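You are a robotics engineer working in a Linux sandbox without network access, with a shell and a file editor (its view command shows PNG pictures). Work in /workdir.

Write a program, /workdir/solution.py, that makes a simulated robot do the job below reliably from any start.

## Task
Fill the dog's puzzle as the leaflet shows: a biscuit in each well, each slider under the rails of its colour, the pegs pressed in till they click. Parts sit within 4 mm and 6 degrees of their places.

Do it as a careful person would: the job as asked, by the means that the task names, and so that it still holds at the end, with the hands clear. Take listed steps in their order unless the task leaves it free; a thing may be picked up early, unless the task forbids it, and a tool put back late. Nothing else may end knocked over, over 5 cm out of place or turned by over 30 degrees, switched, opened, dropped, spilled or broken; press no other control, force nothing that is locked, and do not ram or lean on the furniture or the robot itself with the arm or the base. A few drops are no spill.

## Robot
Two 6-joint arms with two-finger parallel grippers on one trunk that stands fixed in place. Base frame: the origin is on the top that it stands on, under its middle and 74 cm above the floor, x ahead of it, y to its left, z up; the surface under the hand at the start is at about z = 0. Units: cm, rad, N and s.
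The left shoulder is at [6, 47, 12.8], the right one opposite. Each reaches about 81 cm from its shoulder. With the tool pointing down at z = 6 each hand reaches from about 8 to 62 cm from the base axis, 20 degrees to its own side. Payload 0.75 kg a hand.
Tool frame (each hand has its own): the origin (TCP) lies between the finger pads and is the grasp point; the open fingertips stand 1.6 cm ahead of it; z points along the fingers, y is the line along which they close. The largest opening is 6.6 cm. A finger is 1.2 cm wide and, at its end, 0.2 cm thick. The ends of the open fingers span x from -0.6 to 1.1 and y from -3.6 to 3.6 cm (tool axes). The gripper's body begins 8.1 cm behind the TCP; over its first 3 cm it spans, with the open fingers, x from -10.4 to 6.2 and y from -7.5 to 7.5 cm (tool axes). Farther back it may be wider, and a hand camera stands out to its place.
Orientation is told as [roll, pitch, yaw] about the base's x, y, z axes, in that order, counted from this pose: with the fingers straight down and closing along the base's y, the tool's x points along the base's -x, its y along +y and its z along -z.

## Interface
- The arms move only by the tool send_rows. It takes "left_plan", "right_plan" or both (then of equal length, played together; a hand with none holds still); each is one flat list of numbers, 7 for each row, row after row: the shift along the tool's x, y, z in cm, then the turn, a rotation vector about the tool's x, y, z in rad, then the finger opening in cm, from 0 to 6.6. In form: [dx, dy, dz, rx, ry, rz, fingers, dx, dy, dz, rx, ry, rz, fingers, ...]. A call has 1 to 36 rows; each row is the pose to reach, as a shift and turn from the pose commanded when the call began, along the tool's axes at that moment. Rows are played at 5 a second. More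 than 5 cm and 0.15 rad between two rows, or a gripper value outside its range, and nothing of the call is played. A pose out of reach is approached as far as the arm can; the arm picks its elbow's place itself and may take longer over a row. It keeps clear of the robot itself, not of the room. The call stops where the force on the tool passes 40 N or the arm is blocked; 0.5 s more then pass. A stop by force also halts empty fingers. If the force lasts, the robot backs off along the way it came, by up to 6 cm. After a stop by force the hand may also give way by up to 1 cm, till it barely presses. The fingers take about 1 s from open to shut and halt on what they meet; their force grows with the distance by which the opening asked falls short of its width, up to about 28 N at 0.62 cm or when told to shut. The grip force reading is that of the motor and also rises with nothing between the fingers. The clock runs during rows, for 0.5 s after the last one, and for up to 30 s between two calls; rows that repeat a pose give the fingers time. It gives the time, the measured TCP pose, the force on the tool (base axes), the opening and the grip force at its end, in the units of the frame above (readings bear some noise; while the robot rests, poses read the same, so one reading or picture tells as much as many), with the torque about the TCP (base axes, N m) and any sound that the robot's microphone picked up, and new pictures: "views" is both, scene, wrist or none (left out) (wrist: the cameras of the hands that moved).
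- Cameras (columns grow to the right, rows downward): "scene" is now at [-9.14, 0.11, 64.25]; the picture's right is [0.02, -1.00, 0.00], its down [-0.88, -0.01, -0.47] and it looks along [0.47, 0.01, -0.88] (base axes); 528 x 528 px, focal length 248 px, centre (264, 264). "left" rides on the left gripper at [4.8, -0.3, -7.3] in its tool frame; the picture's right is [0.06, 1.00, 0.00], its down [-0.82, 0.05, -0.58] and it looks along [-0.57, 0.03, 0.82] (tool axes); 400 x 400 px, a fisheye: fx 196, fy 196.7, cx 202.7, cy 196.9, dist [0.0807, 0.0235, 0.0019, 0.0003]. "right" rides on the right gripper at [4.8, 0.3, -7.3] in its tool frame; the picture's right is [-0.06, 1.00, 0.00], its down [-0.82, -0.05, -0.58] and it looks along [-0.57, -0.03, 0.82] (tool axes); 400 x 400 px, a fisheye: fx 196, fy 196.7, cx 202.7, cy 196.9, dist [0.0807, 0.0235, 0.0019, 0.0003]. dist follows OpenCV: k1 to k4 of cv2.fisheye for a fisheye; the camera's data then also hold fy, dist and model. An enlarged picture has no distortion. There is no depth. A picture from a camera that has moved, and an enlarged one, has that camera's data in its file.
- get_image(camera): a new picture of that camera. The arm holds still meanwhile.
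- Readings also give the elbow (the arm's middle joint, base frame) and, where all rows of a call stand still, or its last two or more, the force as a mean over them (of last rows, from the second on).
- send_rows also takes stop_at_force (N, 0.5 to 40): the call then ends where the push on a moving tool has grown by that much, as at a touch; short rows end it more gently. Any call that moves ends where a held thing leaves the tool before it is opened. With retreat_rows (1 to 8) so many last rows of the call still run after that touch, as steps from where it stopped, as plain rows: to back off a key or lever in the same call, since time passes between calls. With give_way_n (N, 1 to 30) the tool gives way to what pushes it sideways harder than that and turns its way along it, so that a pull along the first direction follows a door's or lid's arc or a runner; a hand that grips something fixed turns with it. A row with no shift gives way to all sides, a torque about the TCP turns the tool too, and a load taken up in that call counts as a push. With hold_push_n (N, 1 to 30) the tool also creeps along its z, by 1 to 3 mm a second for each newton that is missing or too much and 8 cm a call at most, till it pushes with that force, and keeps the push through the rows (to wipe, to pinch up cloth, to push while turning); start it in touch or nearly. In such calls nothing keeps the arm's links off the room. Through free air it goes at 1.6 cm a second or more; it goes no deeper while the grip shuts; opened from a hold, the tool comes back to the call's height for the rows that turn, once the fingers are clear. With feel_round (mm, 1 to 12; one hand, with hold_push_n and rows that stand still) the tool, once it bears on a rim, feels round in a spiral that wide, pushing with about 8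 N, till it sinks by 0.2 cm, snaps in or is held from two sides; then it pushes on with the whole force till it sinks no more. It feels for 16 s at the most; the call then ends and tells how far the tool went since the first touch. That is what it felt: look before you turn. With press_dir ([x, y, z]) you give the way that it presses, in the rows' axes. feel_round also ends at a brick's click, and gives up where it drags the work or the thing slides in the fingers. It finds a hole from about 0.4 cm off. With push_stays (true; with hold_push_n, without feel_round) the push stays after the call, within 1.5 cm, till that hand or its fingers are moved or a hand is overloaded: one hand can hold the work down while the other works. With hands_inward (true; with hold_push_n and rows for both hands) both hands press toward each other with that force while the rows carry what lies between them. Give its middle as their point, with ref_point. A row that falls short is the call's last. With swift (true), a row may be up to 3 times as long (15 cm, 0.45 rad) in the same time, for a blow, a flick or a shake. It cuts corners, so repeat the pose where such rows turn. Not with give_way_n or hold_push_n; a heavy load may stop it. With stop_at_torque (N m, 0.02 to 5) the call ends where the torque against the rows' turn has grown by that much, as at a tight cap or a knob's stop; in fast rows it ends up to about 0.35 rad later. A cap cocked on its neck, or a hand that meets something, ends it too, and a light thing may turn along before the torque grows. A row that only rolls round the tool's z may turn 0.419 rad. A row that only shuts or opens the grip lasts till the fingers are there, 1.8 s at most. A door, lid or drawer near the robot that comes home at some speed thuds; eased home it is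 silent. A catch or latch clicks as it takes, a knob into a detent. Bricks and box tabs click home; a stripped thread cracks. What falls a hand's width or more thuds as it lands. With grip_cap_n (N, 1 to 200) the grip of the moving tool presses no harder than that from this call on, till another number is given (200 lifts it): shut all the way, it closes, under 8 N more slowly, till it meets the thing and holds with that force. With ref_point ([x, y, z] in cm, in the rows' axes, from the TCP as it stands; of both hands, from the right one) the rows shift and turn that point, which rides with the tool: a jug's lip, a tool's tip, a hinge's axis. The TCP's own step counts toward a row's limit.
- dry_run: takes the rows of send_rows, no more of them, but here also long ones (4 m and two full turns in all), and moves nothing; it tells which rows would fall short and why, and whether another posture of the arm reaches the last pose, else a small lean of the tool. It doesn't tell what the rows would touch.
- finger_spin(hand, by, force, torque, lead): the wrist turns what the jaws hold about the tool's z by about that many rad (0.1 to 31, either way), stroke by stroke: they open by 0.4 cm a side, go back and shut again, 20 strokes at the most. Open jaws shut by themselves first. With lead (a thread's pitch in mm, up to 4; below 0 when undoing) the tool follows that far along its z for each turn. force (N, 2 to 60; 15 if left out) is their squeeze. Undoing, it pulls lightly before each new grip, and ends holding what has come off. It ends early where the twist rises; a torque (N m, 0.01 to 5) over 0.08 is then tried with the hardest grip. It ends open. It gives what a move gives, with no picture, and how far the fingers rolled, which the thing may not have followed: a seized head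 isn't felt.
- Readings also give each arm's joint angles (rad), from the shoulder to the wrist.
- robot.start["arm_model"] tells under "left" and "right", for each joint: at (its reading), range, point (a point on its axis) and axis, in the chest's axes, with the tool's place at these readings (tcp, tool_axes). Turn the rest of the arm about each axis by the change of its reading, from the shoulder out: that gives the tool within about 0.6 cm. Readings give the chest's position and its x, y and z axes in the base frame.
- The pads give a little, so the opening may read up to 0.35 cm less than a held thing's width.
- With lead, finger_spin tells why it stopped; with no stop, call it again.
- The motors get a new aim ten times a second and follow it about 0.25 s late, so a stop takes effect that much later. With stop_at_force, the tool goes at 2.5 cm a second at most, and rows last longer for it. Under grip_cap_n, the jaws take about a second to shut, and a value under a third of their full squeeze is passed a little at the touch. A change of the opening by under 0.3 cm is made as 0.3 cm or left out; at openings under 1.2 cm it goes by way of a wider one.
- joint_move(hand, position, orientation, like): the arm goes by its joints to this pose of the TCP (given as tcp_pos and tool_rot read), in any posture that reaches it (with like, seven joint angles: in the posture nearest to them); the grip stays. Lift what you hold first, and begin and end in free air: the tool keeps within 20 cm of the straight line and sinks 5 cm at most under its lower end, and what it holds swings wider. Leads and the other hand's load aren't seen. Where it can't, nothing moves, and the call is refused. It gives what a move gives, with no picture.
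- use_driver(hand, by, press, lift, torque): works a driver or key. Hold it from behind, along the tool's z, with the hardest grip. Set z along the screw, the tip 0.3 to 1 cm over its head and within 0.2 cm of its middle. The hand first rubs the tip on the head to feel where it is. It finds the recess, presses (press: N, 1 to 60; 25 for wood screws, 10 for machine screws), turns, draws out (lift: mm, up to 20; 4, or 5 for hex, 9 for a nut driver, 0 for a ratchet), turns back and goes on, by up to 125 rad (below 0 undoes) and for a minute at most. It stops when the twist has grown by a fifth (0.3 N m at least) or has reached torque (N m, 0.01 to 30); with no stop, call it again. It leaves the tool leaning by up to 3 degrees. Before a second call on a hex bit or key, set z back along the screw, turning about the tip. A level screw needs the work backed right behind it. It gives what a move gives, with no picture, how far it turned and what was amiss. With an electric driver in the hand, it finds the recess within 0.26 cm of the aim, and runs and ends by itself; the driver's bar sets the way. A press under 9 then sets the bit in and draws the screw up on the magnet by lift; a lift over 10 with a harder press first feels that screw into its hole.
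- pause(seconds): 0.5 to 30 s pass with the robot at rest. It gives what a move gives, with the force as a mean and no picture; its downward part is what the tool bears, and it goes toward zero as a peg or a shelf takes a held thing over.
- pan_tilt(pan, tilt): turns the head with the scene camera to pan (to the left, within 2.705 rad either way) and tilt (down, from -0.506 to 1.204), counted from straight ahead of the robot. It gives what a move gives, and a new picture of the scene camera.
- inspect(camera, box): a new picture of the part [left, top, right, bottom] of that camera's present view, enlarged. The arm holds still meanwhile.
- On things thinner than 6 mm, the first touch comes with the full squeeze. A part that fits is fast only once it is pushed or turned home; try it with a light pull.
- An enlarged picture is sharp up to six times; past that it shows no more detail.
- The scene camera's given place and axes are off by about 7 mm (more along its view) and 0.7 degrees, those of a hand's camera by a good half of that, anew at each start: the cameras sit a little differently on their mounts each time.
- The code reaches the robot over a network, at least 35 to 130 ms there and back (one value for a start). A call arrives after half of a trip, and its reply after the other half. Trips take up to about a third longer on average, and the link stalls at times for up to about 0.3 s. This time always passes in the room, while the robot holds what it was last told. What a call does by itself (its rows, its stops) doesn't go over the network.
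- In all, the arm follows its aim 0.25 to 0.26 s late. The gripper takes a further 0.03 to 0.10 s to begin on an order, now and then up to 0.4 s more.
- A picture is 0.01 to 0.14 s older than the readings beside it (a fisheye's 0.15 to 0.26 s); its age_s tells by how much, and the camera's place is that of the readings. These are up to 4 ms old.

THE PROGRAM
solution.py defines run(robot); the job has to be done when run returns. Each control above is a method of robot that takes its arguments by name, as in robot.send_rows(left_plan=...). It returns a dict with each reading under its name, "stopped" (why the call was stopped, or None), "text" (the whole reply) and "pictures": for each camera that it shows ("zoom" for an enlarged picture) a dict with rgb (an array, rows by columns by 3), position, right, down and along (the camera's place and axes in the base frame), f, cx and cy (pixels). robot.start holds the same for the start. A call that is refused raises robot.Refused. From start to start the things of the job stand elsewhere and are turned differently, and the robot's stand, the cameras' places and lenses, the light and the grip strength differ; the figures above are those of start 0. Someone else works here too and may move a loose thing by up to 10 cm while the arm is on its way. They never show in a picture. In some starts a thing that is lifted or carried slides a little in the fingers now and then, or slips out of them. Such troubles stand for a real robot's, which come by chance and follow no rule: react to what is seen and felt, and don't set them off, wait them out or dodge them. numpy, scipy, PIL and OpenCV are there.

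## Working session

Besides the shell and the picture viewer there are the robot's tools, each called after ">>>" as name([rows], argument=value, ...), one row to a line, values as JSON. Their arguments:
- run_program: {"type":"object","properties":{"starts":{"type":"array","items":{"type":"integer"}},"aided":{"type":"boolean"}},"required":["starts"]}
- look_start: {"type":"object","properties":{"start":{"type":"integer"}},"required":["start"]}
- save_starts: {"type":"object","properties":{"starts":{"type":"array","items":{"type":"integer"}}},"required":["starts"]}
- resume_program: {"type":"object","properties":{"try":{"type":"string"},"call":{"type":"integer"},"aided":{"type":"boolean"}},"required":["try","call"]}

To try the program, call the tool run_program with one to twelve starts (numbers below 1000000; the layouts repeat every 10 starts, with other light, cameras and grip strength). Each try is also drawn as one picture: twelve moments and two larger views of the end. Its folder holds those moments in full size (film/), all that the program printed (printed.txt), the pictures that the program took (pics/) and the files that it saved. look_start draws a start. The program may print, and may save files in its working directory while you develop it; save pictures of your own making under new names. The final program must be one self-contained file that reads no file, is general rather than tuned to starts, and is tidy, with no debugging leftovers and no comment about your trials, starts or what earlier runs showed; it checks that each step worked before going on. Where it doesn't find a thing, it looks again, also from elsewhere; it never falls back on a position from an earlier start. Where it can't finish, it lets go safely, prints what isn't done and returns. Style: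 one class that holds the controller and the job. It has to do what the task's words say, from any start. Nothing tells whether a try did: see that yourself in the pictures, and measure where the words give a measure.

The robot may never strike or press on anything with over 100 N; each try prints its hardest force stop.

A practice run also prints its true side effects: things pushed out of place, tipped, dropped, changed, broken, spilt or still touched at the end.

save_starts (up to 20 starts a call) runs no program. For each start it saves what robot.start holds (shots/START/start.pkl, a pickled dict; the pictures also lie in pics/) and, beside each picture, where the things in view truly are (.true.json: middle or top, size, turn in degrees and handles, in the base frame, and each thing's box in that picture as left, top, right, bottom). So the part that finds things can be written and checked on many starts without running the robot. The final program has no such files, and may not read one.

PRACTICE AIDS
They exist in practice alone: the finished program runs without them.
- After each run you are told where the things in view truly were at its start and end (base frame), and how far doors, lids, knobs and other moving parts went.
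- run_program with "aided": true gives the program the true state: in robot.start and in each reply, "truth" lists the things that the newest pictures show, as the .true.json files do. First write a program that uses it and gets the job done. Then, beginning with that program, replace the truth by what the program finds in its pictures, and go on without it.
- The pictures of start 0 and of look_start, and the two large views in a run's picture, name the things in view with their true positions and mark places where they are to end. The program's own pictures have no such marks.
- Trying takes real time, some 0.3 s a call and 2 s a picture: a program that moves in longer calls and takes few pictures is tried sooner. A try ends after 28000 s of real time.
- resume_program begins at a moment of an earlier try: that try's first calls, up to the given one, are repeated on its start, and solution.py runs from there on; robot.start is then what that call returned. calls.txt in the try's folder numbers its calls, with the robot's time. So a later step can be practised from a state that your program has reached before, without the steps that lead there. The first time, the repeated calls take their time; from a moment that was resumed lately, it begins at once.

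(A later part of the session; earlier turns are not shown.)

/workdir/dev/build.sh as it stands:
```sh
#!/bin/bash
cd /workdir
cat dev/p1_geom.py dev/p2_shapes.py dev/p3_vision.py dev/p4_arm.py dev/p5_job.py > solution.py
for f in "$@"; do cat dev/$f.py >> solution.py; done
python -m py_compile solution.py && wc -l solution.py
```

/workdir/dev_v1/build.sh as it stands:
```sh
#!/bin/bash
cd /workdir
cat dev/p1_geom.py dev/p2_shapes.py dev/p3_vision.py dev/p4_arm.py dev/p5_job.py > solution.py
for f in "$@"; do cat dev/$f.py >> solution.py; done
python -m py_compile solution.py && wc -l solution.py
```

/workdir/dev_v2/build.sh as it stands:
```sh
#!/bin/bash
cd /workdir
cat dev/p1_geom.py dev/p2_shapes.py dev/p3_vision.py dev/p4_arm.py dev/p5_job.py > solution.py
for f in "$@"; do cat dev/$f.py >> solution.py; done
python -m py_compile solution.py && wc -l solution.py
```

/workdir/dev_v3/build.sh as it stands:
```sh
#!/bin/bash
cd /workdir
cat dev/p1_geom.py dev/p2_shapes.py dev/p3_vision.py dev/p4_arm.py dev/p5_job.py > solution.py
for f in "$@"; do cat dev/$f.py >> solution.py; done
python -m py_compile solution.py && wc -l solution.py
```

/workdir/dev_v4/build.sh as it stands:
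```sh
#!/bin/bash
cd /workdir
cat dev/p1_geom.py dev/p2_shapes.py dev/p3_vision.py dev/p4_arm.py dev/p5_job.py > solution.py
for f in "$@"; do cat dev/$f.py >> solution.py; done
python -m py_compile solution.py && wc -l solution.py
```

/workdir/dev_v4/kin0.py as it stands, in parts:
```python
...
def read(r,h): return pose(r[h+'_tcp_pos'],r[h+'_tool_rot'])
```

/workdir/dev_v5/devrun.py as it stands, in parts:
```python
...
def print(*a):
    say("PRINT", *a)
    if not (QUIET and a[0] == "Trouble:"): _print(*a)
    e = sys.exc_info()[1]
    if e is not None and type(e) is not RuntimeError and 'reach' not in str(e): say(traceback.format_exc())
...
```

```bash
cd /workdir; dev/build.sh; python - <<'EOF'
import ast,re,builtins,collections
src=open('solution.py').read(); t=ast.parse(src)
words=collections.Counter(re.findall(r'[A-Za-z_]\w*',src))
defs=[n.name for n in ast.walk(t) if isinstance(n,(ast.FunctionDef,ast.ClassDef))]
tops=[x.id for n in t.body if isinstance(n,ast.Assign) for g in n.targets for x in ast.walk(g) if isinstance(x,ast.Name)]
print('used once:',[d for d in defs+tops if words[d]<2])
bound={x.id for x in ast.walk(t) if isinstance(x,ast.Name) and isinstance(x.ctx,ast.Store)}|set(defs)|{a.arg for a in ast.walk(t) if isinstance(a,ast.arg)}|{(a.asname or a.name) for a in ast.walk(t) if isinstance(a,ast.alias)}|{h.name for h in ast.walk(t) if isinstance(h,ast.ExceptHandler)}|set(dir(builtins))
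print('undefined:',{x.id for x in ast.walk(t) if isinstance(x,ast.Name)}-bound)
print('classes:',[n.name for n in ast.walk(t) if isinstance(n,ast.ClassDef)])
EOF
grep -nE "open\(|pickle|truth|print\(|sleep" solution.py; md5sum solution.py; rm -rf dev_v6; mkdir dev_v6; cp dev/p[1-5]_{geom,shapes,vision,arm,job}.py solution.py dev_v6/ 2>/dev/null; ls dev_v6
```

```text
1540 solution.py
used once: ['__init__']
undefined: set()
classes: ['PuzzleFiller']
1522:                    print("The puzzle is filled.")
1525:                print("Trouble:", trouble)
1530:        print("Not done:", ", ".join(undone) or "the last check")
1536:            print("The hands aren't clear:", trouble)
634b0061e581a394aecd0a6631e54a82  solution.py
p1_geom.py
p2_shapes.py
p3_vision.py
p4_arm.py
p5_job.py
solution.py
```

>>> run_program(starts=[2130,3141,4152,5163,6174,7185,8196,9207,10218,11229,52343,763459])

```text
start 2130: the program ran to its end; ended at 537 s after 394 calls; force stops 0; side effects: none; picture: runs/030_start2130/film.png
truly, at the start (base frame, cm): dog puzzle board middle [20.5, -0.9, 1.7], turned -84.0 degrees; bone biscuit middle [19.9, -19.9, 1.6], turned 1.0 degrees; red slider middle [20.0, 21.9, 2.4], turned -90.0 degrees; bone biscuit middle [19.6, -24.8, 1.6], turned -9.0 degrees; yellow slider middle [20.0, 31.5, 2.4], turned -90.0 degrees; bone biscuit middle [19.2, -29.7, 1.6], turned 1.0 degrees; blue slider middle [29.0, 21.9, 2.4], turned -90.0 degrees; bone biscuit middle [18.9, -34.6, 1.6], turned -9.0 degrees; green slider middle [29.0, 31.5, 2.4], turned -90.0 degrees; locking peg middle [27.4, -23.7, 3.5], turned -94.0 degrees; locking peg middle [26.9, -31.7, 3.5], turned -94.0 degrees; locking peg middle [33.9, -24.2, 3.5],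 turned -94.0 degrees; locking peg middle [33.4, -32.2, 3.5], turned -94.0 degrees; leaflet middle [49.4, -38.9, 13.3], turned -89.0 degrees; biscuit board middle [26.2, -27.7, 1.1], turned -94.0 degrees; slider board middle [24.5, 26.7, 0.5], turned -90.0 degrees
truly, at the end (base frame, cm): dog puzzle board middle [20.5, -0.5, 1.7], turned -84.0 degrees; red slider middle [24.1, 3.5, 3.9], turned -84.0 degrees; yellow slider middle [24.8, -3.6, 3.9], turned -84.0 degrees; blue slider middle [16.2, 2.7, 3.9], turned -84.0 degrees; green slider middle [17.0, -4.5, 3.9], turned -84.0 degrees; locking peg middle [23.6, 7.6, 3.3], turned -47.0 degrees; locking peg middle [25.3, -7.8, 3.3], turned -31.0 degrees; locking peg middle [15.7, 6.7, 3.3], turned -94.0 degrees; locking peg middle [17.4, -8.7, 3.3], turned -82.0 degrees; leaflet middle [49.4, -38.9, 13.3], turned -89.0 degrees; biscuit board middle [26.1, -27.7, 1.1], turned -94.0 degrees; slider board middle [24.5, 26.7, 0.5], turned -90.0 degrees
The puzzle is filled.

start 3141: the program ran to its end; ended at 517 s after 362 calls; force stops 0; side effects: none; picture: runs/030_start3141/film.png
truly, at the start (base frame, cm): dog puzzle board middle [20.7, 0.8, 1.7], turned -85.0 degrees; bone biscuit middle [19.1, -19.6, 1.6], turned 5.0 degrees; red slider middle [20.0, 21.9, 2.4], turned -90.0 degrees; bone biscuit middle [19.1, -24.5, 1.6], turned -5.0 degrees; yellow slider middle [20.0, 31.5, 2.4], turned -90.0 degrees; bone biscuit middle [19.1, -29.4, 1.6], turned 5.0 degrees; blue slider middle [29.0, 21.9, 2.4], turned -90.0 degrees; bone biscuit middle [19.2, -34.3, 1.6], turned -5.0 degrees; green slider middle [29.0, 31.5, 2.4], turned -90.0 degrees; locking peg middle [26.9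, -22.9, 3.5], turned -90.0 degrees; locking peg middle [27.0, -30.9, 3.5], turned -90.0 degrees; locking peg middle [33.4, -22.8, 3.5], turned -90.0 degrees; locking peg middle [33.5, -30.8, 3.5], turned -90.0 degrees; slider board middle [24.5, 26.7, 0.5], turned -90.0 degrees; biscuit board middle [25.9, -26.9, 1.1], turned -90.0 degrees; leaflet middle [51.1, -39.6, 13.3], turned -93.0 degrees
truly, at the end (base frame, cm): dog puzzle board middle [20.6, 1.4, 1.7], turned -85.0 degrees; red slider middle [24.3, 5.3, 3.9], turned -85.0 degrees; yellow slider middle [24.9, -1.9, 3.9], turned -85.0 degrees; blue slider middle [16.4, 4.7, 3.9], turned -85.0 degrees; green slider middle [16.9, -2.5, 3.9], turned -85.0 degrees; locking peg middle [24.0, 9.4, 3.3], turned -47.0 degrees; locking peg middle [25.2, -6.0, 3.3], turned -29.0 degrees; locking peg middle [16.0, 8.8, 3.3], turned -35.0 degrees; locking peg middle [17.3, -6.6, 3.3], turned -26.0 degrees; leaflet middle [51.1, -39.6, 13.3], turned -93.0 degrees; biscuit board middle [25.9, -26.9, 1.1], turned -90.0 degrees; slider board middle [24.5, 26.7, 0.5], turned -90.0 degrees
The puzzle is filled.

start 4152: the program ran to its end; ended at 556 s after 392 calls; force stops 0; side effects: none; picture: runs/030_start4152/film.png
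truly, at the start (base frame, cm): dog puzzle board middle [25.5, 0.5, 1.7], turned -96.0 degrees; bone biscuit middle [20.1, -19.9, 1.6], turned -2.0 degrees; red slider middle [20.0, 21.9, 2.4], turned -90.0 degrees; bone biscuit middle [19.5, -24.7, 1.6], turned -12.0 degrees; yellow slider middle [20.0, 31.5, 2.4], turned -90.0 degrees; bone biscuit middle [19.0, -29.6, 1.6], turned -2.0 degrees; blue slider middle [29.0, 21.9, 2.4], turned -90.0 degrees; bone biscuit middle [18.4, -34.5, 1.6], turned -12.0 degrees; green slider middle [29.0, 31.5, 2.4], turned -90.0 degrees; locking peg middle [27.5, -24.0, 3.5], turned -97.0 degrees; locking peg middle [26.5, -32.0, 3.5], turned -97.0 degrees; locking peg middle [33.9, -24.8, 3.5], turned -97.0 degrees; locking peg middle [33.0, -32.7, 3.5], turned -97.0 degrees; biscuit board middle [26.0, -27.9, 1.1], turned -97.0 degrees; leaflet middle [52.8, -39.2, 13.3], turned -88.0 degrees; slider board middle [24.5, 26.7, 0.5], turned -90.0 degrees
truly, at the end (base frame, cm): dog puzzle board middle [25.3, 0.9, 1.7], turned -96.0 degrees; red slider middle [29.7, 4.0, 3.9], turned -96.0 degrees; yellow slider middle [28.9, -3.1, 3.9], turned -96.0 degrees; blue slider middle [21.8, 4.9, 3.9], turned -96.0 degrees; green slider middle [21.0, -2.3, 3.9], turned -96.0 degrees; locking peg middle [30.1, 8.1, 3.3], turned -59.0 degrees; locking peg middle [28.5, -7.2, 3.3], turned -47.0 degrees; locking peg middle [22.2, 9.0, 3.3], turned -51.0 degrees; locking peg middle [20.6, -6.4, 3.3], turned -39.0 degrees; biscuit board middle [26.0, -27.9, 1.1], turned -97.0 degrees; leaflet middle [52.8, -39.2, 13.3], turned -88.0 degrees; slider board middle [24.5, 26.7, 0.5], turned -90.0 degrees
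Trouble: the fingers didn't get the biscuit
The puzzle is filled.

start 5163: the program ran to its end; ended at 423 s after 327 calls; force stops 0; side effects: none; picture: runs/030_start5163/film.png
truly, at the start (base frame, cm): dog puzzle board middle [15.8, -1.0, 1.7], turned -88.0 degrees; bone biscuit middle [15.6, -20.2, 1.6], turned 5.0 degrees; red slider middle [15.0, 21.9, 2.4], turned -90.0 degrees; bone biscuit middle [15.6, -25.1, 1.6], turned -5.0 degrees; yellow slider middle [15.0, 31.5, 2.4], turned -90.0 degrees; bone biscuit middle [15.6, -30.0, 1.6], turned 5.0 degrees; blue slider middle [24.0, 21.9, 2.4], turned -90.0 degrees; bone biscuit middle [15.7, -34.9, 1.6], turned -5.0 degrees; green slider middle [24.0, 31.5, 2.4], turned -90.0 degrees; locking peg middle [23.4, -23.4, 3.5], turned -90.0 degrees; locking peg middle [23.4, -31.4, 3.5], turned -90.0 degrees; locking peg middle [29.9, -23.4, 3.5], turned -90.0 degrees; locking peg middle [29.9, -31.4, 3.5], turned -90.0 degrees; leaflet middle [45.2, -37.5, 13.3], turned -90.0 degrees; biscuit board middle [22.4, -27.4, 1.1], turned -90.0 degrees; slider board middle [19.5, 26.7, 0.5], turned -90.0 degrees
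truly, at the end (base frame, cm): dog puzzle board middle [15.8, -1.0, 1.7], turned -88.0 degrees; bone biscuit middle [19.6, 2.7, 1.4], turned 92.0 degrees; red slider middle [15.0, 21.9, 2.4], turned -90.0 degrees; bone biscuit middle [11.8, 2.5, 1.4], turned 92.0 degrees; yellow slider middle [15.0, 31.5, 2.4], turned -90.0 degrees; bone biscuit middle [19.9, -4.5, 1.4], turned 92.0 degrees; blue slider middle [24.0, 21.9, 2.4], turned -90.0 degrees; bone biscuit middle [-0.7, -22.4, 0.7], turned 16.0 degrees; green slider middle [24.0, 31.5, 2.4], turned -90.0 degrees; locking peg middle [23.4, -23.4, 3.5], turned -90.0 degrees; locking peg middle [23.4, -31.4, 3.5], turned -90.0 degrees; locking peg middle [29.9, -23.4, 3.5], turned -90.0 degrees; locking peg middle [29.9, -31.4, 3.5], turned -90.0 degrees; leaflet middle [45.2, -37.5, 13.3], turned -90.0 degrees; biscuit board middle [22.4, -27.4, 1.1], turned -90.0 degrees; slider board middle [19.5, 26.7, 0.5], turned -90.0 degrees
Trouble: the biscuit isn't where it was
Trouble: the biscuit or the puzzle isn't where it should be
Trouble: the biscuit isn't where it was seen
Trouble: no loose biscuit is to be seen
Trouble: the biscuit isn't where it was seen
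Trouble: no loose biscuit is to be seen
Trouble: the biscuit isn't where it was seen
Trouble: no loose biscuit is to be seen
Not done: 1 of the biscuits, 4 of the sliders, 4 of the pegs

start 6174: the program ran to its end; ended at 591 s after 408 calls; force stops 0; side effects: none; picture: runs/030_start6174/film.png
truly, at the start (base frame, cm): dog puzzle board middle [25.3, -0.1, 1.7], turned -95.0 degrees; bone biscuit middle [21.3, -20.1, 1.6], turned -1.0 degrees; red slider middle [20.0, 21.9, 2.4], turned -90.0 degrees; bone biscuit middle [20.7, -25.0, 1.6], turned -11.0 degrees; yellow slider middle [20.0, 31.5, 2.4], turned -90.0 degrees; bone biscuit middle [20.2, -29.9, 1.6], turned -1.0 degrees; blue slider middle [29.0, 21.9, 2.4], turned -90.0 degrees; bone biscuit middle [19.7, -34.7, 1.6], turned -11.0 degrees; green slider middle [29.0, 31.5, 2.4], turned -90.0 degrees; locking peg middle [28.7, -24.2, 3.5], turned -96.0 degrees; locking peg middle [27.8, -32.2, 3.5], turned -96.0 degrees; locking peg middle [35.1, -24.9, 3.5], turned -96.0 degrees; locking peg middle [34.3, -32.9, 3.5], turned -96.0 degrees; leaflet middle [52.9, -39.1, 13.3], turned -97.0 degrees; biscuit board middle [27.2, -28.1, 1.1], turned -96.0 degrees; slider board middle [24.5, 26.7, 0.5], turned -90.0 degrees
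truly, at the end (base frame, cm): dog puzzle board middle [17.6, 1.2, 1.7], turned -92.0 degrees; red slider middle [21.7, 4.6, 3.9], turned -92.0 degrees; yellow slider middle [21.4, -2.6, 3.9], turned -92.0 degrees; blue slider middle [13.7, 4.9, 3.9], turned -92.0 degrees; green slider middle [13.4, -2.3, 3.9], turned -92.0 degrees; locking peg middle [21.8, 8.7, 3.3], turned -52.0 degrees; locking peg middle [21.2, -6.7, 3.3], turned -41.0 degrees; locking peg middle [13.9, 9.0, 3.3], turned -44.0 degrees; locking peg middle [13.3, -6.4, 3.3], turned -34.0 degrees; biscuit board middle [27.3, -28.1, 1.1], turned -96.0 degrees; leaflet middle [52.9, -39.1, 13.3], turned -97.0 degrees; slider board middle [24.5, 26.7, 0.5], turned -90.0 degrees
Trouble: the right camera doesn't show the puzzle
Trouble: the slider jams
The puzzle is filled.

start 7185: the program ran to its end; ended at 531 s after 375 calls; force stops 0; side effects: none; picture: runs/030_start7185/film.png
truly, at the start (base frame, cm): dog puzzle board middle [20.0, 0.3, 1.7], turned -88.0 degrees; bone biscuit middle [21.0, -20.2, 1.6], turned 0.0 degrees; red slider middle [18.4, 23.1, 2.4], turned -97.0 degrees; bone biscuit middle [20.6, -25.1, 1.6], turned -10.0 degrees; yellow slider middle [19.6, 32.6, 2.4], turned -97.0 degrees; bone biscuit middle [20.2, -30.0, 1.6], turned 0.0 degrees; blue slider middle [27.3, 22.0, 2.4], turned -97.0 degrees; bone biscuit middle [19.8, -34.9, 1.6], turned -10.0 degrees; green slider middle [28.5, 31.5, 2.4], turned -97.0 degrees; locking peg middle [28.5, -24.2, 3.5], turned -95.0 degrees; locking peg middle [27.9, -32.1, 3.5], turned -95.0 degrees; locking peg middle [35.0, -24.7, 3.5], turned -95.0 degrees; locking peg middle [34.3, -32.7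, 3.5], turned -95.0 degrees; biscuit board middle [27.2, -28.1, 1.1], turned -95.0 degrees; leaflet middle [55.4, -39.1, 13.3], turned -87.0 degrees; slider board middle [23.5, 27.3, 0.5], turned -97.0 degrees
truly, at the end (base frame, cm): dog puzzle board middle [19.7, 0.9, 1.7], turned -88.0 degrees; red slider middle [23.6, 4.6, 3.9], turned -88.0 degrees; yellow slider middle [23.9, -2.6, 3.9], turned -88.0 degrees; blue slider middle [15.7, 4.4, 3.9], turned -88.0 degrees; green slider middle [15.8, -2.8, 3.9], turned -88.0 degrees; locking peg middle [23.5, 8.7, 3.3], turned -48.0 degrees; locking peg middle [24.0, -6.7, 3.3], turned -35.0 degrees; locking peg middle [15.5, 8.5, 3.3], turned -34.0 degrees; locking peg middle [16.0, -7.0, 3.3], turned -32.0 degrees; biscuit board middle [27.2, -28.1, 1.1], turned -95.0 degrees; slider board middle [23.5, 27.3, 0.5], turned -97.0 degrees; leaflet middle [55.4, -39.1, 13.3], turned -87.0 degrees
The puzzle is filled.

start 8196: the program ran to its end; ended at 531 s after 362 calls; force stops 0; side effects: none; picture: runs/030_start8196/film.png
truly, at the start (base frame, cm): dog puzzle board middle [20.2, -0.2, 1.7], turned -81.0 degrees; bone biscuit middle [20.9, -20.0, 1.6], turned -3.0 degrees; red slider middle [20.0, 21.9, 2.4], turned -90.0 degrees; bone biscuit middle [20.3, -24.9, 1.6], turned -13.0 degrees; yellow slider middle [20.0, 31.5, 2.4], turned -90.0 degrees; bone biscuit middle [19.6, -29.7, 1.6], turned -3.0 degrees; blue slider middle [29.0, 21.9, 2.4], turned -90.0 degrees; bone biscuit middle [18.9, -34.6, 1.6], turned -13.0 degrees; green slider middle [29.0, 31.5, 2.4], turned -90.0 degrees; locking peg middle [28.2, -24.4, 3.5], turned -98.0 degrees; locking peg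 middle [27.1, -32.3, 3.5], turned -98.0 degrees; locking peg middle [34.7, -25.2, 3.5], turned -98.0 degrees; locking peg middle [33.6, -33.2, 3.5], turned -98.0 degrees; biscuit board middle [26.7, -28.2, 1.1], turned -98.0 degrees; leaflet middle [55.8, -39.5, 13.3], turned -88.0 degrees; slider board middle [24.5, 26.7, 0.5], turned -90.0 degrees
truly, at the end (base frame, cm): dog puzzle board middle [20.1, 0.1, 1.7], turned -81.0 degrees; red slider middle [23.4, 4.3, 3.9], turned -81.0 degrees; yellow slider middle [24.6, -2.8, 3.9], turned -81.0 degrees; blue slider middle [15.6, 3.0, 3.9], turned -81.0 degrees; green slider middle [16.7, -4.1, 3.9], turned -81.0 degrees; locking peg middle [22.8, 8.3, 3.3], turned -43.0 degrees; locking peg middle [25.3, -6.9, 3.3], turned -31.0 degrees; locking peg middle [14.9, 7.1, 3.3], turned -34.0 degrees; locking peg middle [17.4, -8.2, 3.4], turned -24.0 degrees; biscuit board middle [26.8, -28.1, 1.1], turned -98.0 degrees; slider board middle [24.5, 26.7, 0.5], turned -90.0 degrees; leaflet middle [55.8, -39.5, 13.3], turned -88.0 degrees
The puzzle is filled.

start 9207: the program ran to its end; ended at 530 s after 346 calls; force stops 0; side effects: none; picture: runs/030_start9207/film.png
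truly, at the start (base frame, cm): dog puzzle board middle [25.2, 1.7, 1.7], turned -90.0 degrees; bone biscuit middle [20.7, -18.9, 1.6], turned 0.0 degrees; red slider middle [20.0, 21.9, 2.4], turned -90.0 degrees; bone biscuit middle [20.3, -23.7, 1.6], turned -10.0 degrees; yellow slider middle [20.0, 31.5, 2.4], turned -90.0 degrees; bone biscuit middle [19.8, -28.6, 1.6], turned 0.0 degrees; blue slider middle [29.0, 21.9, 2.4], turned -90.0 degrees; bone biscuit middle [19.4, -33.5, 1.6], turned -10.0 degrees; green slider middle [29.0, 31.5, 2.4], turned -90.0 degrees; locking peg middle [28.2, -22.8, 3.5], turned -95.0 degrees; locking peg middle [27.4, -30.8, 3.5], turned -95.0 degrees; locking peg middle [34.6, -23.4, 3.5], turned -95.0 degrees; locking peg middle [33.9, -31.4, 3.5], turned -95.0 degrees; leaflet middle [51.4, -39.6, 13.3], turned -93.0 degrees; biscuit board middle [26.8, -26.7, 1.1], turned -95.0 degrees; slider board middle [24.5, 26.7, 0.5], turned -90.0 degrees
truly, at the end (base frame, cm): dog puzzle board middle [25.2, 1.8, 1.7], turned -90.0 degrees; red slider middle [29.2, 5.4, 3.9], turned -90.0 degrees; yellow slider middle [29.2, -1.8, 3.9], turned -90.0 degrees; blue slider middle [21.2, 5.4, 3.9], turned -90.0 degrees; green slider middle [21.3, -1.9, 3.9], turned -90.0 degrees; locking peg middle [29.2, 9.5, 3.3], turned -55.0 degrees; locking peg middle [29.2, -5.9, 3.3], turned -40.0 degrees; locking peg middle [21.2, 9.5, 3.3], turned -43.0 degrees; locking peg middle [21.3, -6.0, 3.3], turned -62.0 degrees; leaflet middle [51.4, -39.6, 13.3], turned -93.0 degrees; biscuit board middle [26.8, -26.7, 1.1], turned -95.0 degrees; slider board middle [24.5, 26.7, 0.5], turned -90.0 degrees
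The puzzle is filled.

start 10218: the program ran to its end; ended at 567 s after 382 calls; force stops 0; side effects: none; picture: runs/030_start10218/film.png
truly, at the start (base frame, cm): dog puzzle board middle [21.5, 0.3, 1.7], turned -96.0 degrees; bone biscuit middle [18.5, -20.5, 1.6], turned 8.0 degrees; red slider middle [19.1, 22.9, 2.4], turned -94.0 degrees; bone biscuit middle [18.7, -25.4, 1.6], turned -2.0 degrees; yellow slider middle [19.8, 32.4, 2.4], turned -94.0 degrees; bone biscuit middle [18.9, -30.3, 1.6], turned 8.0 degrees; blue slider middle [28.1, 22.2, 2.4], turned -94.0 degrees; bone biscuit middle [19.1, -35.2, 1.6], turned -2.0 degrees; green slider middle [28.8, 31.8, 2.4], turned -94.0 degrees; locking peg middle [26.4, -23.4, 3.5], turned -87.0 degrees; locking peg middle [26.8, -31.4, 3.5], turned -87.0 degrees; locking peg middle [32.9, -23.2, 3.5], turned -87.0 degrees; locking peg middle [33.3, -31.1, 3.5], turned -87.0 degrees; leaflet middle [51.8, -37.9, 13.3], turned -84.0 degrees; biscuit board middle [25.6, -27.5, 1.1], turned -87.0 degrees; slider board middle [23.9, 27.3, 0.5], turned -94.0 degrees
truly, at the end (base frame, cm): dog puzzle board middle [21.5, 0.6, 1.7], turned -95.0 degrees; red slider middle [25.7, 3.8, 3.9], turned -95.0 degrees; yellow slider middle [25.1, -3.4, 3.9], turned -95.0 degrees; blue slider middle [17.8, 4.5, 3.9], turned -95.0 degrees; bone biscuit middle [17.1, -2.7, 1.4], turned 85.0 degrees; green slider middle [17.1, -2.7, 3.9], turned -95.0 degrees; locking peg middle [26.1, 7.9, 3.3], turned -55.0 degrees; locking peg middle [24.8, -7.4, 3.3], turned -38.0 degrees; locking peg middle [18.2, 8.6, 3.3], turned -42.0 degrees; locking peg middle [16.8, -6.8, 3.3], turned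 -62.0 degrees; leaflet middle [51.8, -37.9, 13.3], turned -84.0 degrees; biscuit board middle [25.6, -27.5, 1.1], turned -87.0 degrees; slider board middle [23.9, 27.3, 0.5], turned -94.0 degrees
Trouble: the slider jams
The puzzle is filled.

start 11229: the program ran to its end; ended at 541 s after 373 calls; force stops 0; side effects: none; picture: runs/030_start11229/film.png
truly, at the start (base frame, cm): dog puzzle board middle [22.7, -5.4, 1.7], turned -94.0 degrees; bone biscuit middle [19.9, -24.9, 1.6], turned 5.0 degrees; red slider middle [20.0, 16.9, 2.4], turned -90.0 degrees; bone biscuit middle [19.9, -29.8, 1.6], turned -5.0 degrees; yellow slider middle [20.0, 26.5, 2.4], turned -90.0 degrees; bone biscuit middle [19.9, -34.7, 1.6], turned 5.0 degrees; blue slider middle [29.0, 16.9, 2.4], turned -90.0 degrees; bone biscuit middle [19.9, -39.6, 1.6], turned -5.0 degrees; green slider middle [29.0, 26.5, 2.4], turned -90.0 degrees; locking peg middle [27.7, -28.2, 3.5], turned -90.0 degrees; locking peg middle [27.7, -36.2, 3.5], turned -90.0 degrees; locking peg middle [34.2, -28.2, 3.5], turned -90.0 degrees; locking peg middle [34.2, -36.2, 3.5], turned -90.0 degrees; leaflet middle [53.4, -42.6, 13.3], turned -93.0 degrees; biscuit board middle [26.7, -32.2, 1.1], turned -90.0 degrees; slider board middle [24.5, 21.7, 0.5], turned -90.0 degrees
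truly, at the end (base frame, cm): dog puzzle board middle [22.5, -4.7, 1.7], turned -95.0 degrees; red slider middle [26.8, -1.4, 3.9], turned -95.0 degrees; yellow slider middle [26.2, -8.6, 3.9], turned 85.0 degrees; blue slider middle [18.9, -0.7, 3.9], turned -95.0 degrees; green slider middle [18.2, -7.9, 3.9], turned -95.0 degrees; locking peg middle [27.1, 2.7, 3.3], turned -45.0 degrees; locking peg middle [25.9, -12.7, 3.3], turned -32.0 degrees; locking peg middle [19.2, 3.3, 3.3], turned -39.0 degrees; locking peg middle [17.9, -12.0, 3.3], turned -25.0 degrees; biscuit board middle [26.7, -32.2, 1.1], turned -90.0 degrees; leaflet middle [53.4, -42.6, 13.3], turned -93.0 degrees; slider board middle [24.5, 21.7, 0.5], turned -90.0 degrees
The puzzle is filled.

start 52343: the program ran to its end; ended at 556 s after 466 calls; force stops 0; side effects: none; picture: runs/030_start52343/film.png
truly, at the start (base frame, cm): dog puzzle board middle [15.8, -1.0, 1.7], turned -88.0 degrees; bone biscuit middle [15.6, -20.2, 1.6], turned 5.0 degrees; red slider middle [15.0, 21.9, 2.4], turned -90.0 degrees; bone biscuit middle [15.6, -25.1, 1.6], turned -5.0 degrees; yellow slider middle [15.0, 31.5, 2.4], turned -90.0 degrees; bone biscuit middle [15.6, -30.0, 1.6], turned 5.0 degrees; blue slider middle [24.0, 21.9, 2.4], turned -90.0 degrees; bone biscuit middle [15.7, -34.9, 1.6], turned -5.0 degrees; green slider middle [24.0, 31.5, 2.4], turned -90.0 degrees; locking peg middle [23.4, -23.4, 3.5], turned -90.0 degrees; locking peg middle [23.4, -31.4, 3.5], turned -90.0 degrees; locking peg middle [29.9, -23.4, 3.5], turned -90.0 degrees; locking peg middle [29.9, -31.4, 3.5], turned -90.0 degrees; leaflet middle [45.2, -37.5, 13.3], turned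 -90.0 degrees; biscuit board middle [22.4, -27.4, 1.1], turned -90.0 degrees; slider board middle [19.5, 26.7, 0.5], turned -90.0 degrees
truly, at the end (base frame, cm): dog puzzle board middle [20.9, -0.1, 1.7], turned -88.0 degrees; red slider middle [24.8, 3.7, 3.9], turned -88.0 degrees; yellow slider middle [25.0, -3.5, 3.9], turned -88.0 degrees; blue slider middle [16.8, 3.4, 3.9], turned -88.0 degrees; green slider middle [17.1, -3.8, 3.9], turned -88.0 degrees; locking peg middle [24.7, 7.8, 3.3], turned -50.0 degrees; locking peg middle [25.1, -7.6, 3.3], turned -38.0 degrees; locking peg middle [16.7, 7.5, 3.3], turned -71.0 degrees; locking peg middle [17.2, -7.9, 3.3], turned -87.0 degrees; leaflet middle [45.2, -37.5, 13.3], turned -90.0 degrees; biscuit board middle [22.4, -27.5, 1.1], turned -90.0 degrees; slider board middle [19.5, 26.7, 0.5], turned -90.0 degrees
Trouble: the right camera doesn't show the puzzle
The puzzle is filled.

start 763459: the program ran to its end; ended at 538 s after 389 calls; force stops 0; side effects: none; picture: runs/030_start763459/film.png
truly, at the start (base frame, cm): dog puzzle board middle [22.7, -5.4, 1.7], turned -94.0 degrees; bone biscuit middle [19.9, -24.9, 1.6], turned 5.0 degrees; red slider middle [20.0, 16.9, 2.4], turned -90.0 degrees; bone biscuit middle [19.9, -29.8, 1.6], turned -5.0 degrees; yellow slider middle [20.0, 26.5, 2.4], turned -90.0 degrees; bone biscuit middle [19.9, -34.7, 1.6], turned 5.0 degrees; blue slider middle [29.0, 16.9, 2.4], turned -90.0 degrees; bone biscuit middle [19.9, -39.6, 1.6], turned -5.0 degrees; green slider middle [29.0, 26.5, 2.4], turned -90.0 degrees; locking peg middle [27.7, -28.2, 3.5], turned -90.0 degrees; locking peg middle [27.7, -36.2,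 3.5], turned -90.0 degrees; locking peg middle [34.2, -28.2, 3.5], turned -90.0 degrees; locking peg middle [34.2, -36.2, 3.5], turned -90.0 degrees; leaflet middle [53.4, -42.6, 13.3], turned -93.0 degrees; biscuit board middle [26.7, -32.2, 1.1], turned -90.0 degrees; slider board middle [24.5, 21.7, 0.5], turned -90.0 degrees
truly, at the end (base frame, cm): dog puzzle board middle [22.6, -4.9, 1.7], turned -94.0 degrees; red slider middle [26.9, -1.6, 3.9], turned -94.0 degrees; yellow slider middle [26.3, -8.8, 3.9], turned 86.0 degrees; blue slider middle [18.9, -1.0, 3.9], turned -94.0 degrees; green slider middle [18.4, -8.2, 3.9], turned -94.0 degrees; locking peg middle [27.2, 2.5, 3.3], turned -44.0 degrees; locking peg middle [26.0, -12.9, 3.3], turned -35.0 degrees; locking peg middle [19.2, 3.0, 3.3], turned -37.0 degrees; locking peg middle [18.0, -12.4, 3.3], turned -25.0 degrees; biscuit board middle [26.7, -32.3, 1.1], turned -90.0 degrees; leaflet middle [53.4, -42.6, 13.3], turned -93.0 degrees; slider board middle [24.5, 21.7, 0.5], turned -90.0 degrees
Trouble: the fingers didn't get the biscuit
Trouble: the slider doesn't sit right
The puzzle is filled.
```

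```bash
cd /workdir; dev/build.sh devrun
```

```text
1652 solution.py
```

>>> run_program(starts=[5163,4152,6174,10218,763459,52343], aided=true)

```text
start 5163: the program ran to its end; ended at 408 s after 314 calls; force stops 0; side effects: none; picture: runs/031_start5163/film.png
truly, at the start (base frame, cm): dog puzzle board middle [15.8, -1.0, 1.7], turned -88.0 degrees; bone biscuit middle [15.6, -20.2, 1.6], turned 5.0 degrees; red slider middle [15.0, 21.9, 2.4], turned -90.0 degrees; bone biscuit middle [15.6, -25.1, 1.6], turned -5.0 degrees; yellow slider middle [15.0, 31.5, 2.4], turned -90.0 degrees; bone biscuit middle [15.6, -30.0, 1.6], turned 5.0 degrees; blue slider middle [24.0, 21.9, 2.4], turned -90.0 degrees; bone biscuit middle [15.7, -34.9, 1.6], turned -5.0 degrees; green slider middle [24.0, 31.5, 2.4], turned -90.0 degrees; locking peg middle [23.4, -23.4, 3.5], turned -90.0 degrees; locking peg middle [23.4, -31.4, 3.5], turned -90.0 degrees; locking peg middle [29.9, -23.4, 3.5], turned -90.0 degrees; locking peg middle [29.9, -31.4, 3.5], turned -90.0 degrees; leaflet middle [45.2, -37.5, 13.3], turned -90.0 degrees; biscuit board middle [22.4, -27.4, 1.1], turned -90.0 degrees; slider board middle [19.5, 26.7, 0.5], turned -90.0 degrees
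truly, at the end (base frame, cm): dog puzzle board middle [15.8, -1.0, 1.7], turned -88.0 degrees; bone biscuit middle [19.8, 2.8, 1.4], turned 92.0 degrees; red slider middle [15.0, 21.9, 2.4], turned -90.0 degrees; bone biscuit middle [11.8, 2.5, 1.4], turned 92.0 degrees; yellow slider middle [15.0, 31.5, 2.4], turned -90.0 degrees; bone biscuit middle [19.9, -4.4, 1.4], turned 92.0 degrees; blue slider middle [24.0, 21.9, 2.4], turned -90.0 degrees; bone biscuit middle [-0.7, -22.4, 0.7], turned 16.0 degrees; green slider middle [24.0, 31.5, 2.4], turned -90.0 degrees; locking peg middle [23.4, -23.4, 3.5], turned -90.0 degrees; locking peg middle [23.4, -31.4, 3.5], turned -90.0 degrees; locking peg middle [29.9, -23.4, 3.5], turned -90.0 degrees; locking peg middle [29.9, -31.4, 3.5], turned -90.0 degrees; leaflet middle [45.2, -37.5, 13.3], turned -90.0 degrees; biscuit board middle [22.4, -27.4, 1.1], turned -90.0 degrees; slider board middle [19.5, 26.7, 0.5], turned -90.0 degrees
Not done: 1 of the biscuits, 4 of the sliders, 4 of the pegs

start 4152: the program ran to its end; ended at 572 s after 394 calls; force stops 0; side effects: none; picture: runs/031_start4152/film.png
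truly, at the start (base frame, cm): dog puzzle board middle [25.5, 0.5, 1.7], turned -96.0 degrees; bone biscuit middle [20.1, -19.9, 1.6], turned -2.0 degrees; red slider middle [20.0, 21.9, 2.4], turned -90.0 degrees; bone biscuit middle [19.5, -24.7, 1.6], turned -12.0 degrees; yellow slider middle [20.0, 31.5, 2.4], turned -90.0 degrees; bone biscuit middle [19.0, -29.6, 1.6], turned -2.0 degrees; blue slider middle [29.0, 21.9, 2.4], turned -90.0 degrees; bone biscuit middle [18.4, -34.5, 1.6], turned -12.0 degrees; green slider middle [29.0, 31.5, 2.4], turned -90.0 degrees; locking peg middle [27.5, -24.0, 3.5], turned -97.0 degrees; locking peg middle [26.5, -32.0, 3.5], turned -97.0 degrees; locking peg middle [33.9, -24.8, 3.5], turned -97.0 degrees; locking peg middle [33.0, -32.7, 3.5], turned -97.0 degrees; biscuit board middle [26.0, -27.9, 1.1], turned -97.0 degrees; leaflet middle [52.8, -39.2, 13.3], turned -88.0 degrees; slider board middle [24.5, 26.7, 0.5], turned -90.0 degrees
truly, at the end (base frame, cm): dog puzzle board middle [25.4, 1.0, 1.7], turned -96.0 degrees; red slider middle [29.8, 4.2, 3.9], turned -96.0 degrees; yellow slider middle [29.0, -2.9, 3.9], turned -96.0 degrees; blue slider middle [21.8, 5.0, 3.9], turned -96.0 degrees; green slider middle [21.0, -2.1, 3.9], turned -96.0 degrees; locking peg middle [30.1, 8.3, 3.3], turned -59.0 degrees; locking peg middle [28.6, -7.0, 3.3], turned -48.0 degrees; locking peg middle [22.2, 9.1, 3.3], turned -50.0 degrees; locking peg middle [20.7, -6.3, 3.3], turned -40.0 degrees; biscuit board middle [26.0, -27.9, 1.1], turned -97.0 degrees; leaflet middle [52.8, -39.2, 13.3], turned -88.0 degrees; slider board middle [24.5, 26.7, 0.5], turned -90.0 degrees
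The puzzle is filled.

start 6174: the program ran to its end; ended at 637 s after 425 calls; force stops 0; side effects: none; picture: runs/031_start6174/film.png
truly, at the start (base frame, cm): dog puzzle board middle [25.3, -0.1, 1.7], turned -95.0 degrees; bone biscuit middle [21.3, -20.1, 1.6], turned -1.0 degrees; red slider middle [20.0, 21.9, 2.4], turned -90.0 degrees; bone biscuit middle [20.7, -25.0, 1.6], turned -11.0 degrees; yellow slider middle [20.0, 31.5, 2.4], turned -90.0 degrees; bone biscuit middle [20.2, -29.9, 1.6], turned -1.0 degrees; blue slider middle [29.0, 21.9, 2.4], turned -90.0 degrees; bone biscuit middle [19.7, -34.7, 1.6], turned -11.0 degrees; green slider middle [29.0, 31.5, 2.4], turned -90.0 degrees; locking peg middle [28.7, -24.2, 3.5], turned -96.0 degrees; locking peg middle [27.8, -32.2, 3.5], turned -96.0 degrees; locking peg middle [35.1, -24.9, 3.5], turned -96.0 degrees; locking peg middle [34.3, -32.9, 3.5], turned -96.0 degrees; leaflet middle [52.9, -39.1, 13.3], turned -97.0 degrees; biscuit board middle [27.2, -28.1, 1.1], turned -96.0 degrees; slider board middle [24.5, 26.7, 0.5], turned -90.0 degrees
truly, at the end (base frame, cm): dog puzzle board middle [24.8, 1.9, 1.7], turned -94.0 degrees; red slider middle [29.1, 5.2, 3.9], turned -94.0 degrees; yellow slider middle [28.5, -1.9, 3.9], turned -94.0 degrees; bone biscuit middle [28.5, -1.8, 1.4], turned 85.0 degrees; blue slider middle [21.1, 5.8, 3.9], turned -94.0 degrees; green slider middle [20.6, -1.4, 3.9], turned -94.0 degrees; locking peg middle [29.3, 9.4, 3.3], turned -55.0 degrees; locking peg middle [28.2, -6.0, 3.3], turned -43.0 degrees; locking peg middle [21.3, 9.9, 3.3], turned -45.0 degrees; locking peg middle [20.2, -5.5, 3.3], turned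 -37.0 degrees; biscuit board middle [27.1, -28.2, 1.1], turned -96.0 degrees; leaflet middle [52.9, -39.1, 13.3], turned -97.0 degrees; slider board middle [24.5, 26.7, 0.5], turned -90.0 degrees
The puzzle is filled.

start 10218: the program ran to its end; ended at 550 s after 377 calls; force stops 0; side effects: none; picture: runs/031_start10218/film.png
truly, at the start (base frame, cm): dog puzzle board middle [21.5, 0.3, 1.7], turned -96.0 degrees; bone biscuit middle [18.5, -20.5, 1.6], turned 8.0 degrees; red slider middle [19.1, 22.9, 2.4], turned -94.0 degrees; bone biscuit middle [18.7, -25.4, 1.6], turned -2.0 degrees; yellow slider middle [19.8, 32.4, 2.4], turned -94.0 degrees; bone biscuit middle [18.9, -30.3, 1.6], turned 8.0 degrees; blue slider middle [28.1, 22.2, 2.4], turned -94.0 degrees; bone biscuit middle [19.1, -35.2, 1.6], turned -2.0 degrees; green slider middle [28.8, 31.8, 2.4], turned -94.0 degrees; locking peg middle [26.4, -23.4, 3.5], turned -87.0 degrees; locking peg middle [26.8, -31.4, 3.5], turned -87.0 degrees; locking peg middle [32.9, -23.2, 3.5], turned -87.0 degrees; locking peg middle [33.3, -31.1, 3.5], turned -87.0 degrees; leaflet middle [51.8, -37.9, 13.3], turned -84.0 degrees; biscuit board middle [25.6, -27.5, 1.1], turned -87.0 degrees; slider board middle [23.9, 27.3, 0.5], turned -94.0 degrees
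truly, at the end (base frame, cm): dog puzzle board middle [21.4, 0.7, 1.7], turned -96.0 degrees; red slider middle [25.8, 3.9, 3.9], turned -96.0 degrees; yellow slider middle [25.0, -3.3, 3.9], turned -96.0 degrees; blue slider middle [17.8, 4.7, 3.9], turned -96.0 degrees; green slider middle [17.0, -2.5, 3.9], turned -96.0 degrees; locking peg middle [26.1, 8.0, 3.3], turned -52.0 degrees; locking peg middle [24.6, -7.4, 3.3], turned -38.0 degrees; locking peg middle [18.2, 8.8, 3.3], turned -41.0 degrees; locking peg middle [16.7, -6.5, 3.3], turned -39.0 degrees; leaflet middle [51.8, -37.9, 13.3], turned -84.0 degrees; biscuit board middle [25.5, -27.6, 1.1], turned -87.0 degrees; slider board middle [23.9, 27.3, 0.5], turned -94.0 degrees
The puzzle is filled.

start 763459: the program ran to its end; ended at 525 s after 377 calls; force stops 0; side effects: none; picture: runs/031_start763459/film.png
truly, at the start (base frame, cm): dog puzzle board middle [22.7, -5.4, 1.7], turned -94.0 degrees; bone biscuit middle [19.9, -24.9, 1.6], turned 5.0 degrees; red slider middle [20.0, 16.9, 2.4], turned -90.0 degrees; bone biscuit middle [19.9, -29.8, 1.6], turned -5.0 degrees; yellow slider middle [20.0, 26.5, 2.4], turned -90.0 degrees; bone biscuit middle [19.9, -34.7, 1.6], turned 5.0 degrees; blue slider middle [29.0, 16.9, 2.4], turned -90.0 degrees; bone biscuit middle [19.9, -39.6, 1.6], turned -5.0 degrees; green slider middle [29.0, 26.5, 2.4], turned -90.0 degrees; locking peg middle [27.7, -28.2, 3.5], turned -90.0 degrees; locking peg middle [27.7, -36.2, 3.5], turned -90.0 degrees; locking peg middle [34.2, -28.2, 3.5], turned -90.0 degrees; locking peg middle [34.2, -36.2, 3.5], turned -90.0 degrees; leaflet middle [53.4, -42.6, 13.3], turned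 -93.0 degrees; biscuit board middle [26.7, -32.2, 1.1], turned -90.0 degrees; slider board middle [24.5, 21.7, 0.5], turned -90.0 degrees
truly, at the end (base frame, cm): dog puzzle board middle [22.4, -4.5, 1.7], turned -96.0 degrees; red slider middle [26.7, -1.4, 3.9], turned -96.0 degrees; yellow slider middle [26.0, -8.5, 3.9], turned -96.0 degrees; blue slider middle [18.8, -0.6, 3.9], turned -96.0 degrees; green slider middle [18.0, -7.7, 3.9], turned -96.0 degrees; locking peg middle [27.2, 2.7, 3.3], turned -47.0 degrees; locking peg middle [25.6, -12.7, 3.4], turned -38.0 degrees; locking peg middle [19.2, 3.5, 3.3], turned -41.0 degrees; locking peg middle [17.6, -11.9, 3.3], turned -28.0 degrees; biscuit board middle [26.7, -32.2, 1.1], turned -90.0 degrees; leaflet middle [53.4, -42.6, 13.3], turned -93.0 degrees; slider board middle [24.5, 21.7, 0.5], turned -90.0 degrees
The puzzle is filled.

start 52343: the program ran to its end; ended at 573 s after 473 calls; force stops 0; side effects: none; picture: runs/031_start52343/film.png
truly, at the start (base frame, cm): dog puzzle board middle [15.8, -1.0, 1.7], turned -88.0 degrees; bone biscuit middle [15.6, -20.2, 1.6], turned 5.0 degrees; red slider middle [15.0, 21.9, 2.4], turned -90.0 degrees; bone biscuit middle [15.6, -25.1, 1.6], turned -5.0 degrees; yellow slider middle [15.0, 31.5, 2.4], turned -90.0 degrees; bone biscuit middle [15.6, -30.0, 1.6], turned 5.0 degrees; blue slider middle [24.0, 21.9, 2.4], turned -90.0 degrees; bone biscuit middle [15.7, -34.9, 1.6], turned -5.0 degrees; green slider middle [24.0, 31.5, 2.4], turned -90.0 degrees; locking peg middle [23.4, -23.4, 3.5], turned -90.0 degrees; locking peg middle [23.4, -31.4, 3.5], turned -90.0 degrees; locking peg middle [29.9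, -23.4, 3.5], turned -90.0 degrees; locking peg middle [29.9, -31.4, 3.5], turned -90.0 degrees; leaflet middle [45.2, -37.5, 13.3], turned -90.0 degrees; biscuit board middle [22.4, -27.4, 1.1], turned -90.0 degrees; slider board middle [19.5, 26.7, 0.5], turned -90.0 degrees
truly, at the end (base frame, cm): dog puzzle board middle [15.8, -0.8, 1.7], turned -88.0 degrees; red slider middle [19.8, 3.0, 3.9], turned -88.0 degrees; yellow slider middle [20.0, -4.2, 3.9], turned -88.0 degrees; blue slider middle [11.7, 2.7, 3.9], turned -88.0 degrees; green slider middle [11.9, -4.5, 3.9], turned -88.0 degrees; locking peg middle [19.6, 7.1, 3.3], turned -51.0 degrees; locking peg middle [20.1, -8.3, 3.3], turned -38.0 degrees; locking peg middle [11.7, 6.8, 3.3], turned -73.0 degrees; locking peg middle [12.1, -8.6, 3.3], turned -88.0 degrees; leaflet middle [45.2, -37.5, 13.3], turned -90.0 degrees; biscuit board middle [22.4, -27.5, 1.1], turned -90.0 degrees; slider board middle [19.5, 26.7, 0.5], turned -90.0 degrees
The puzzle is filled.
```

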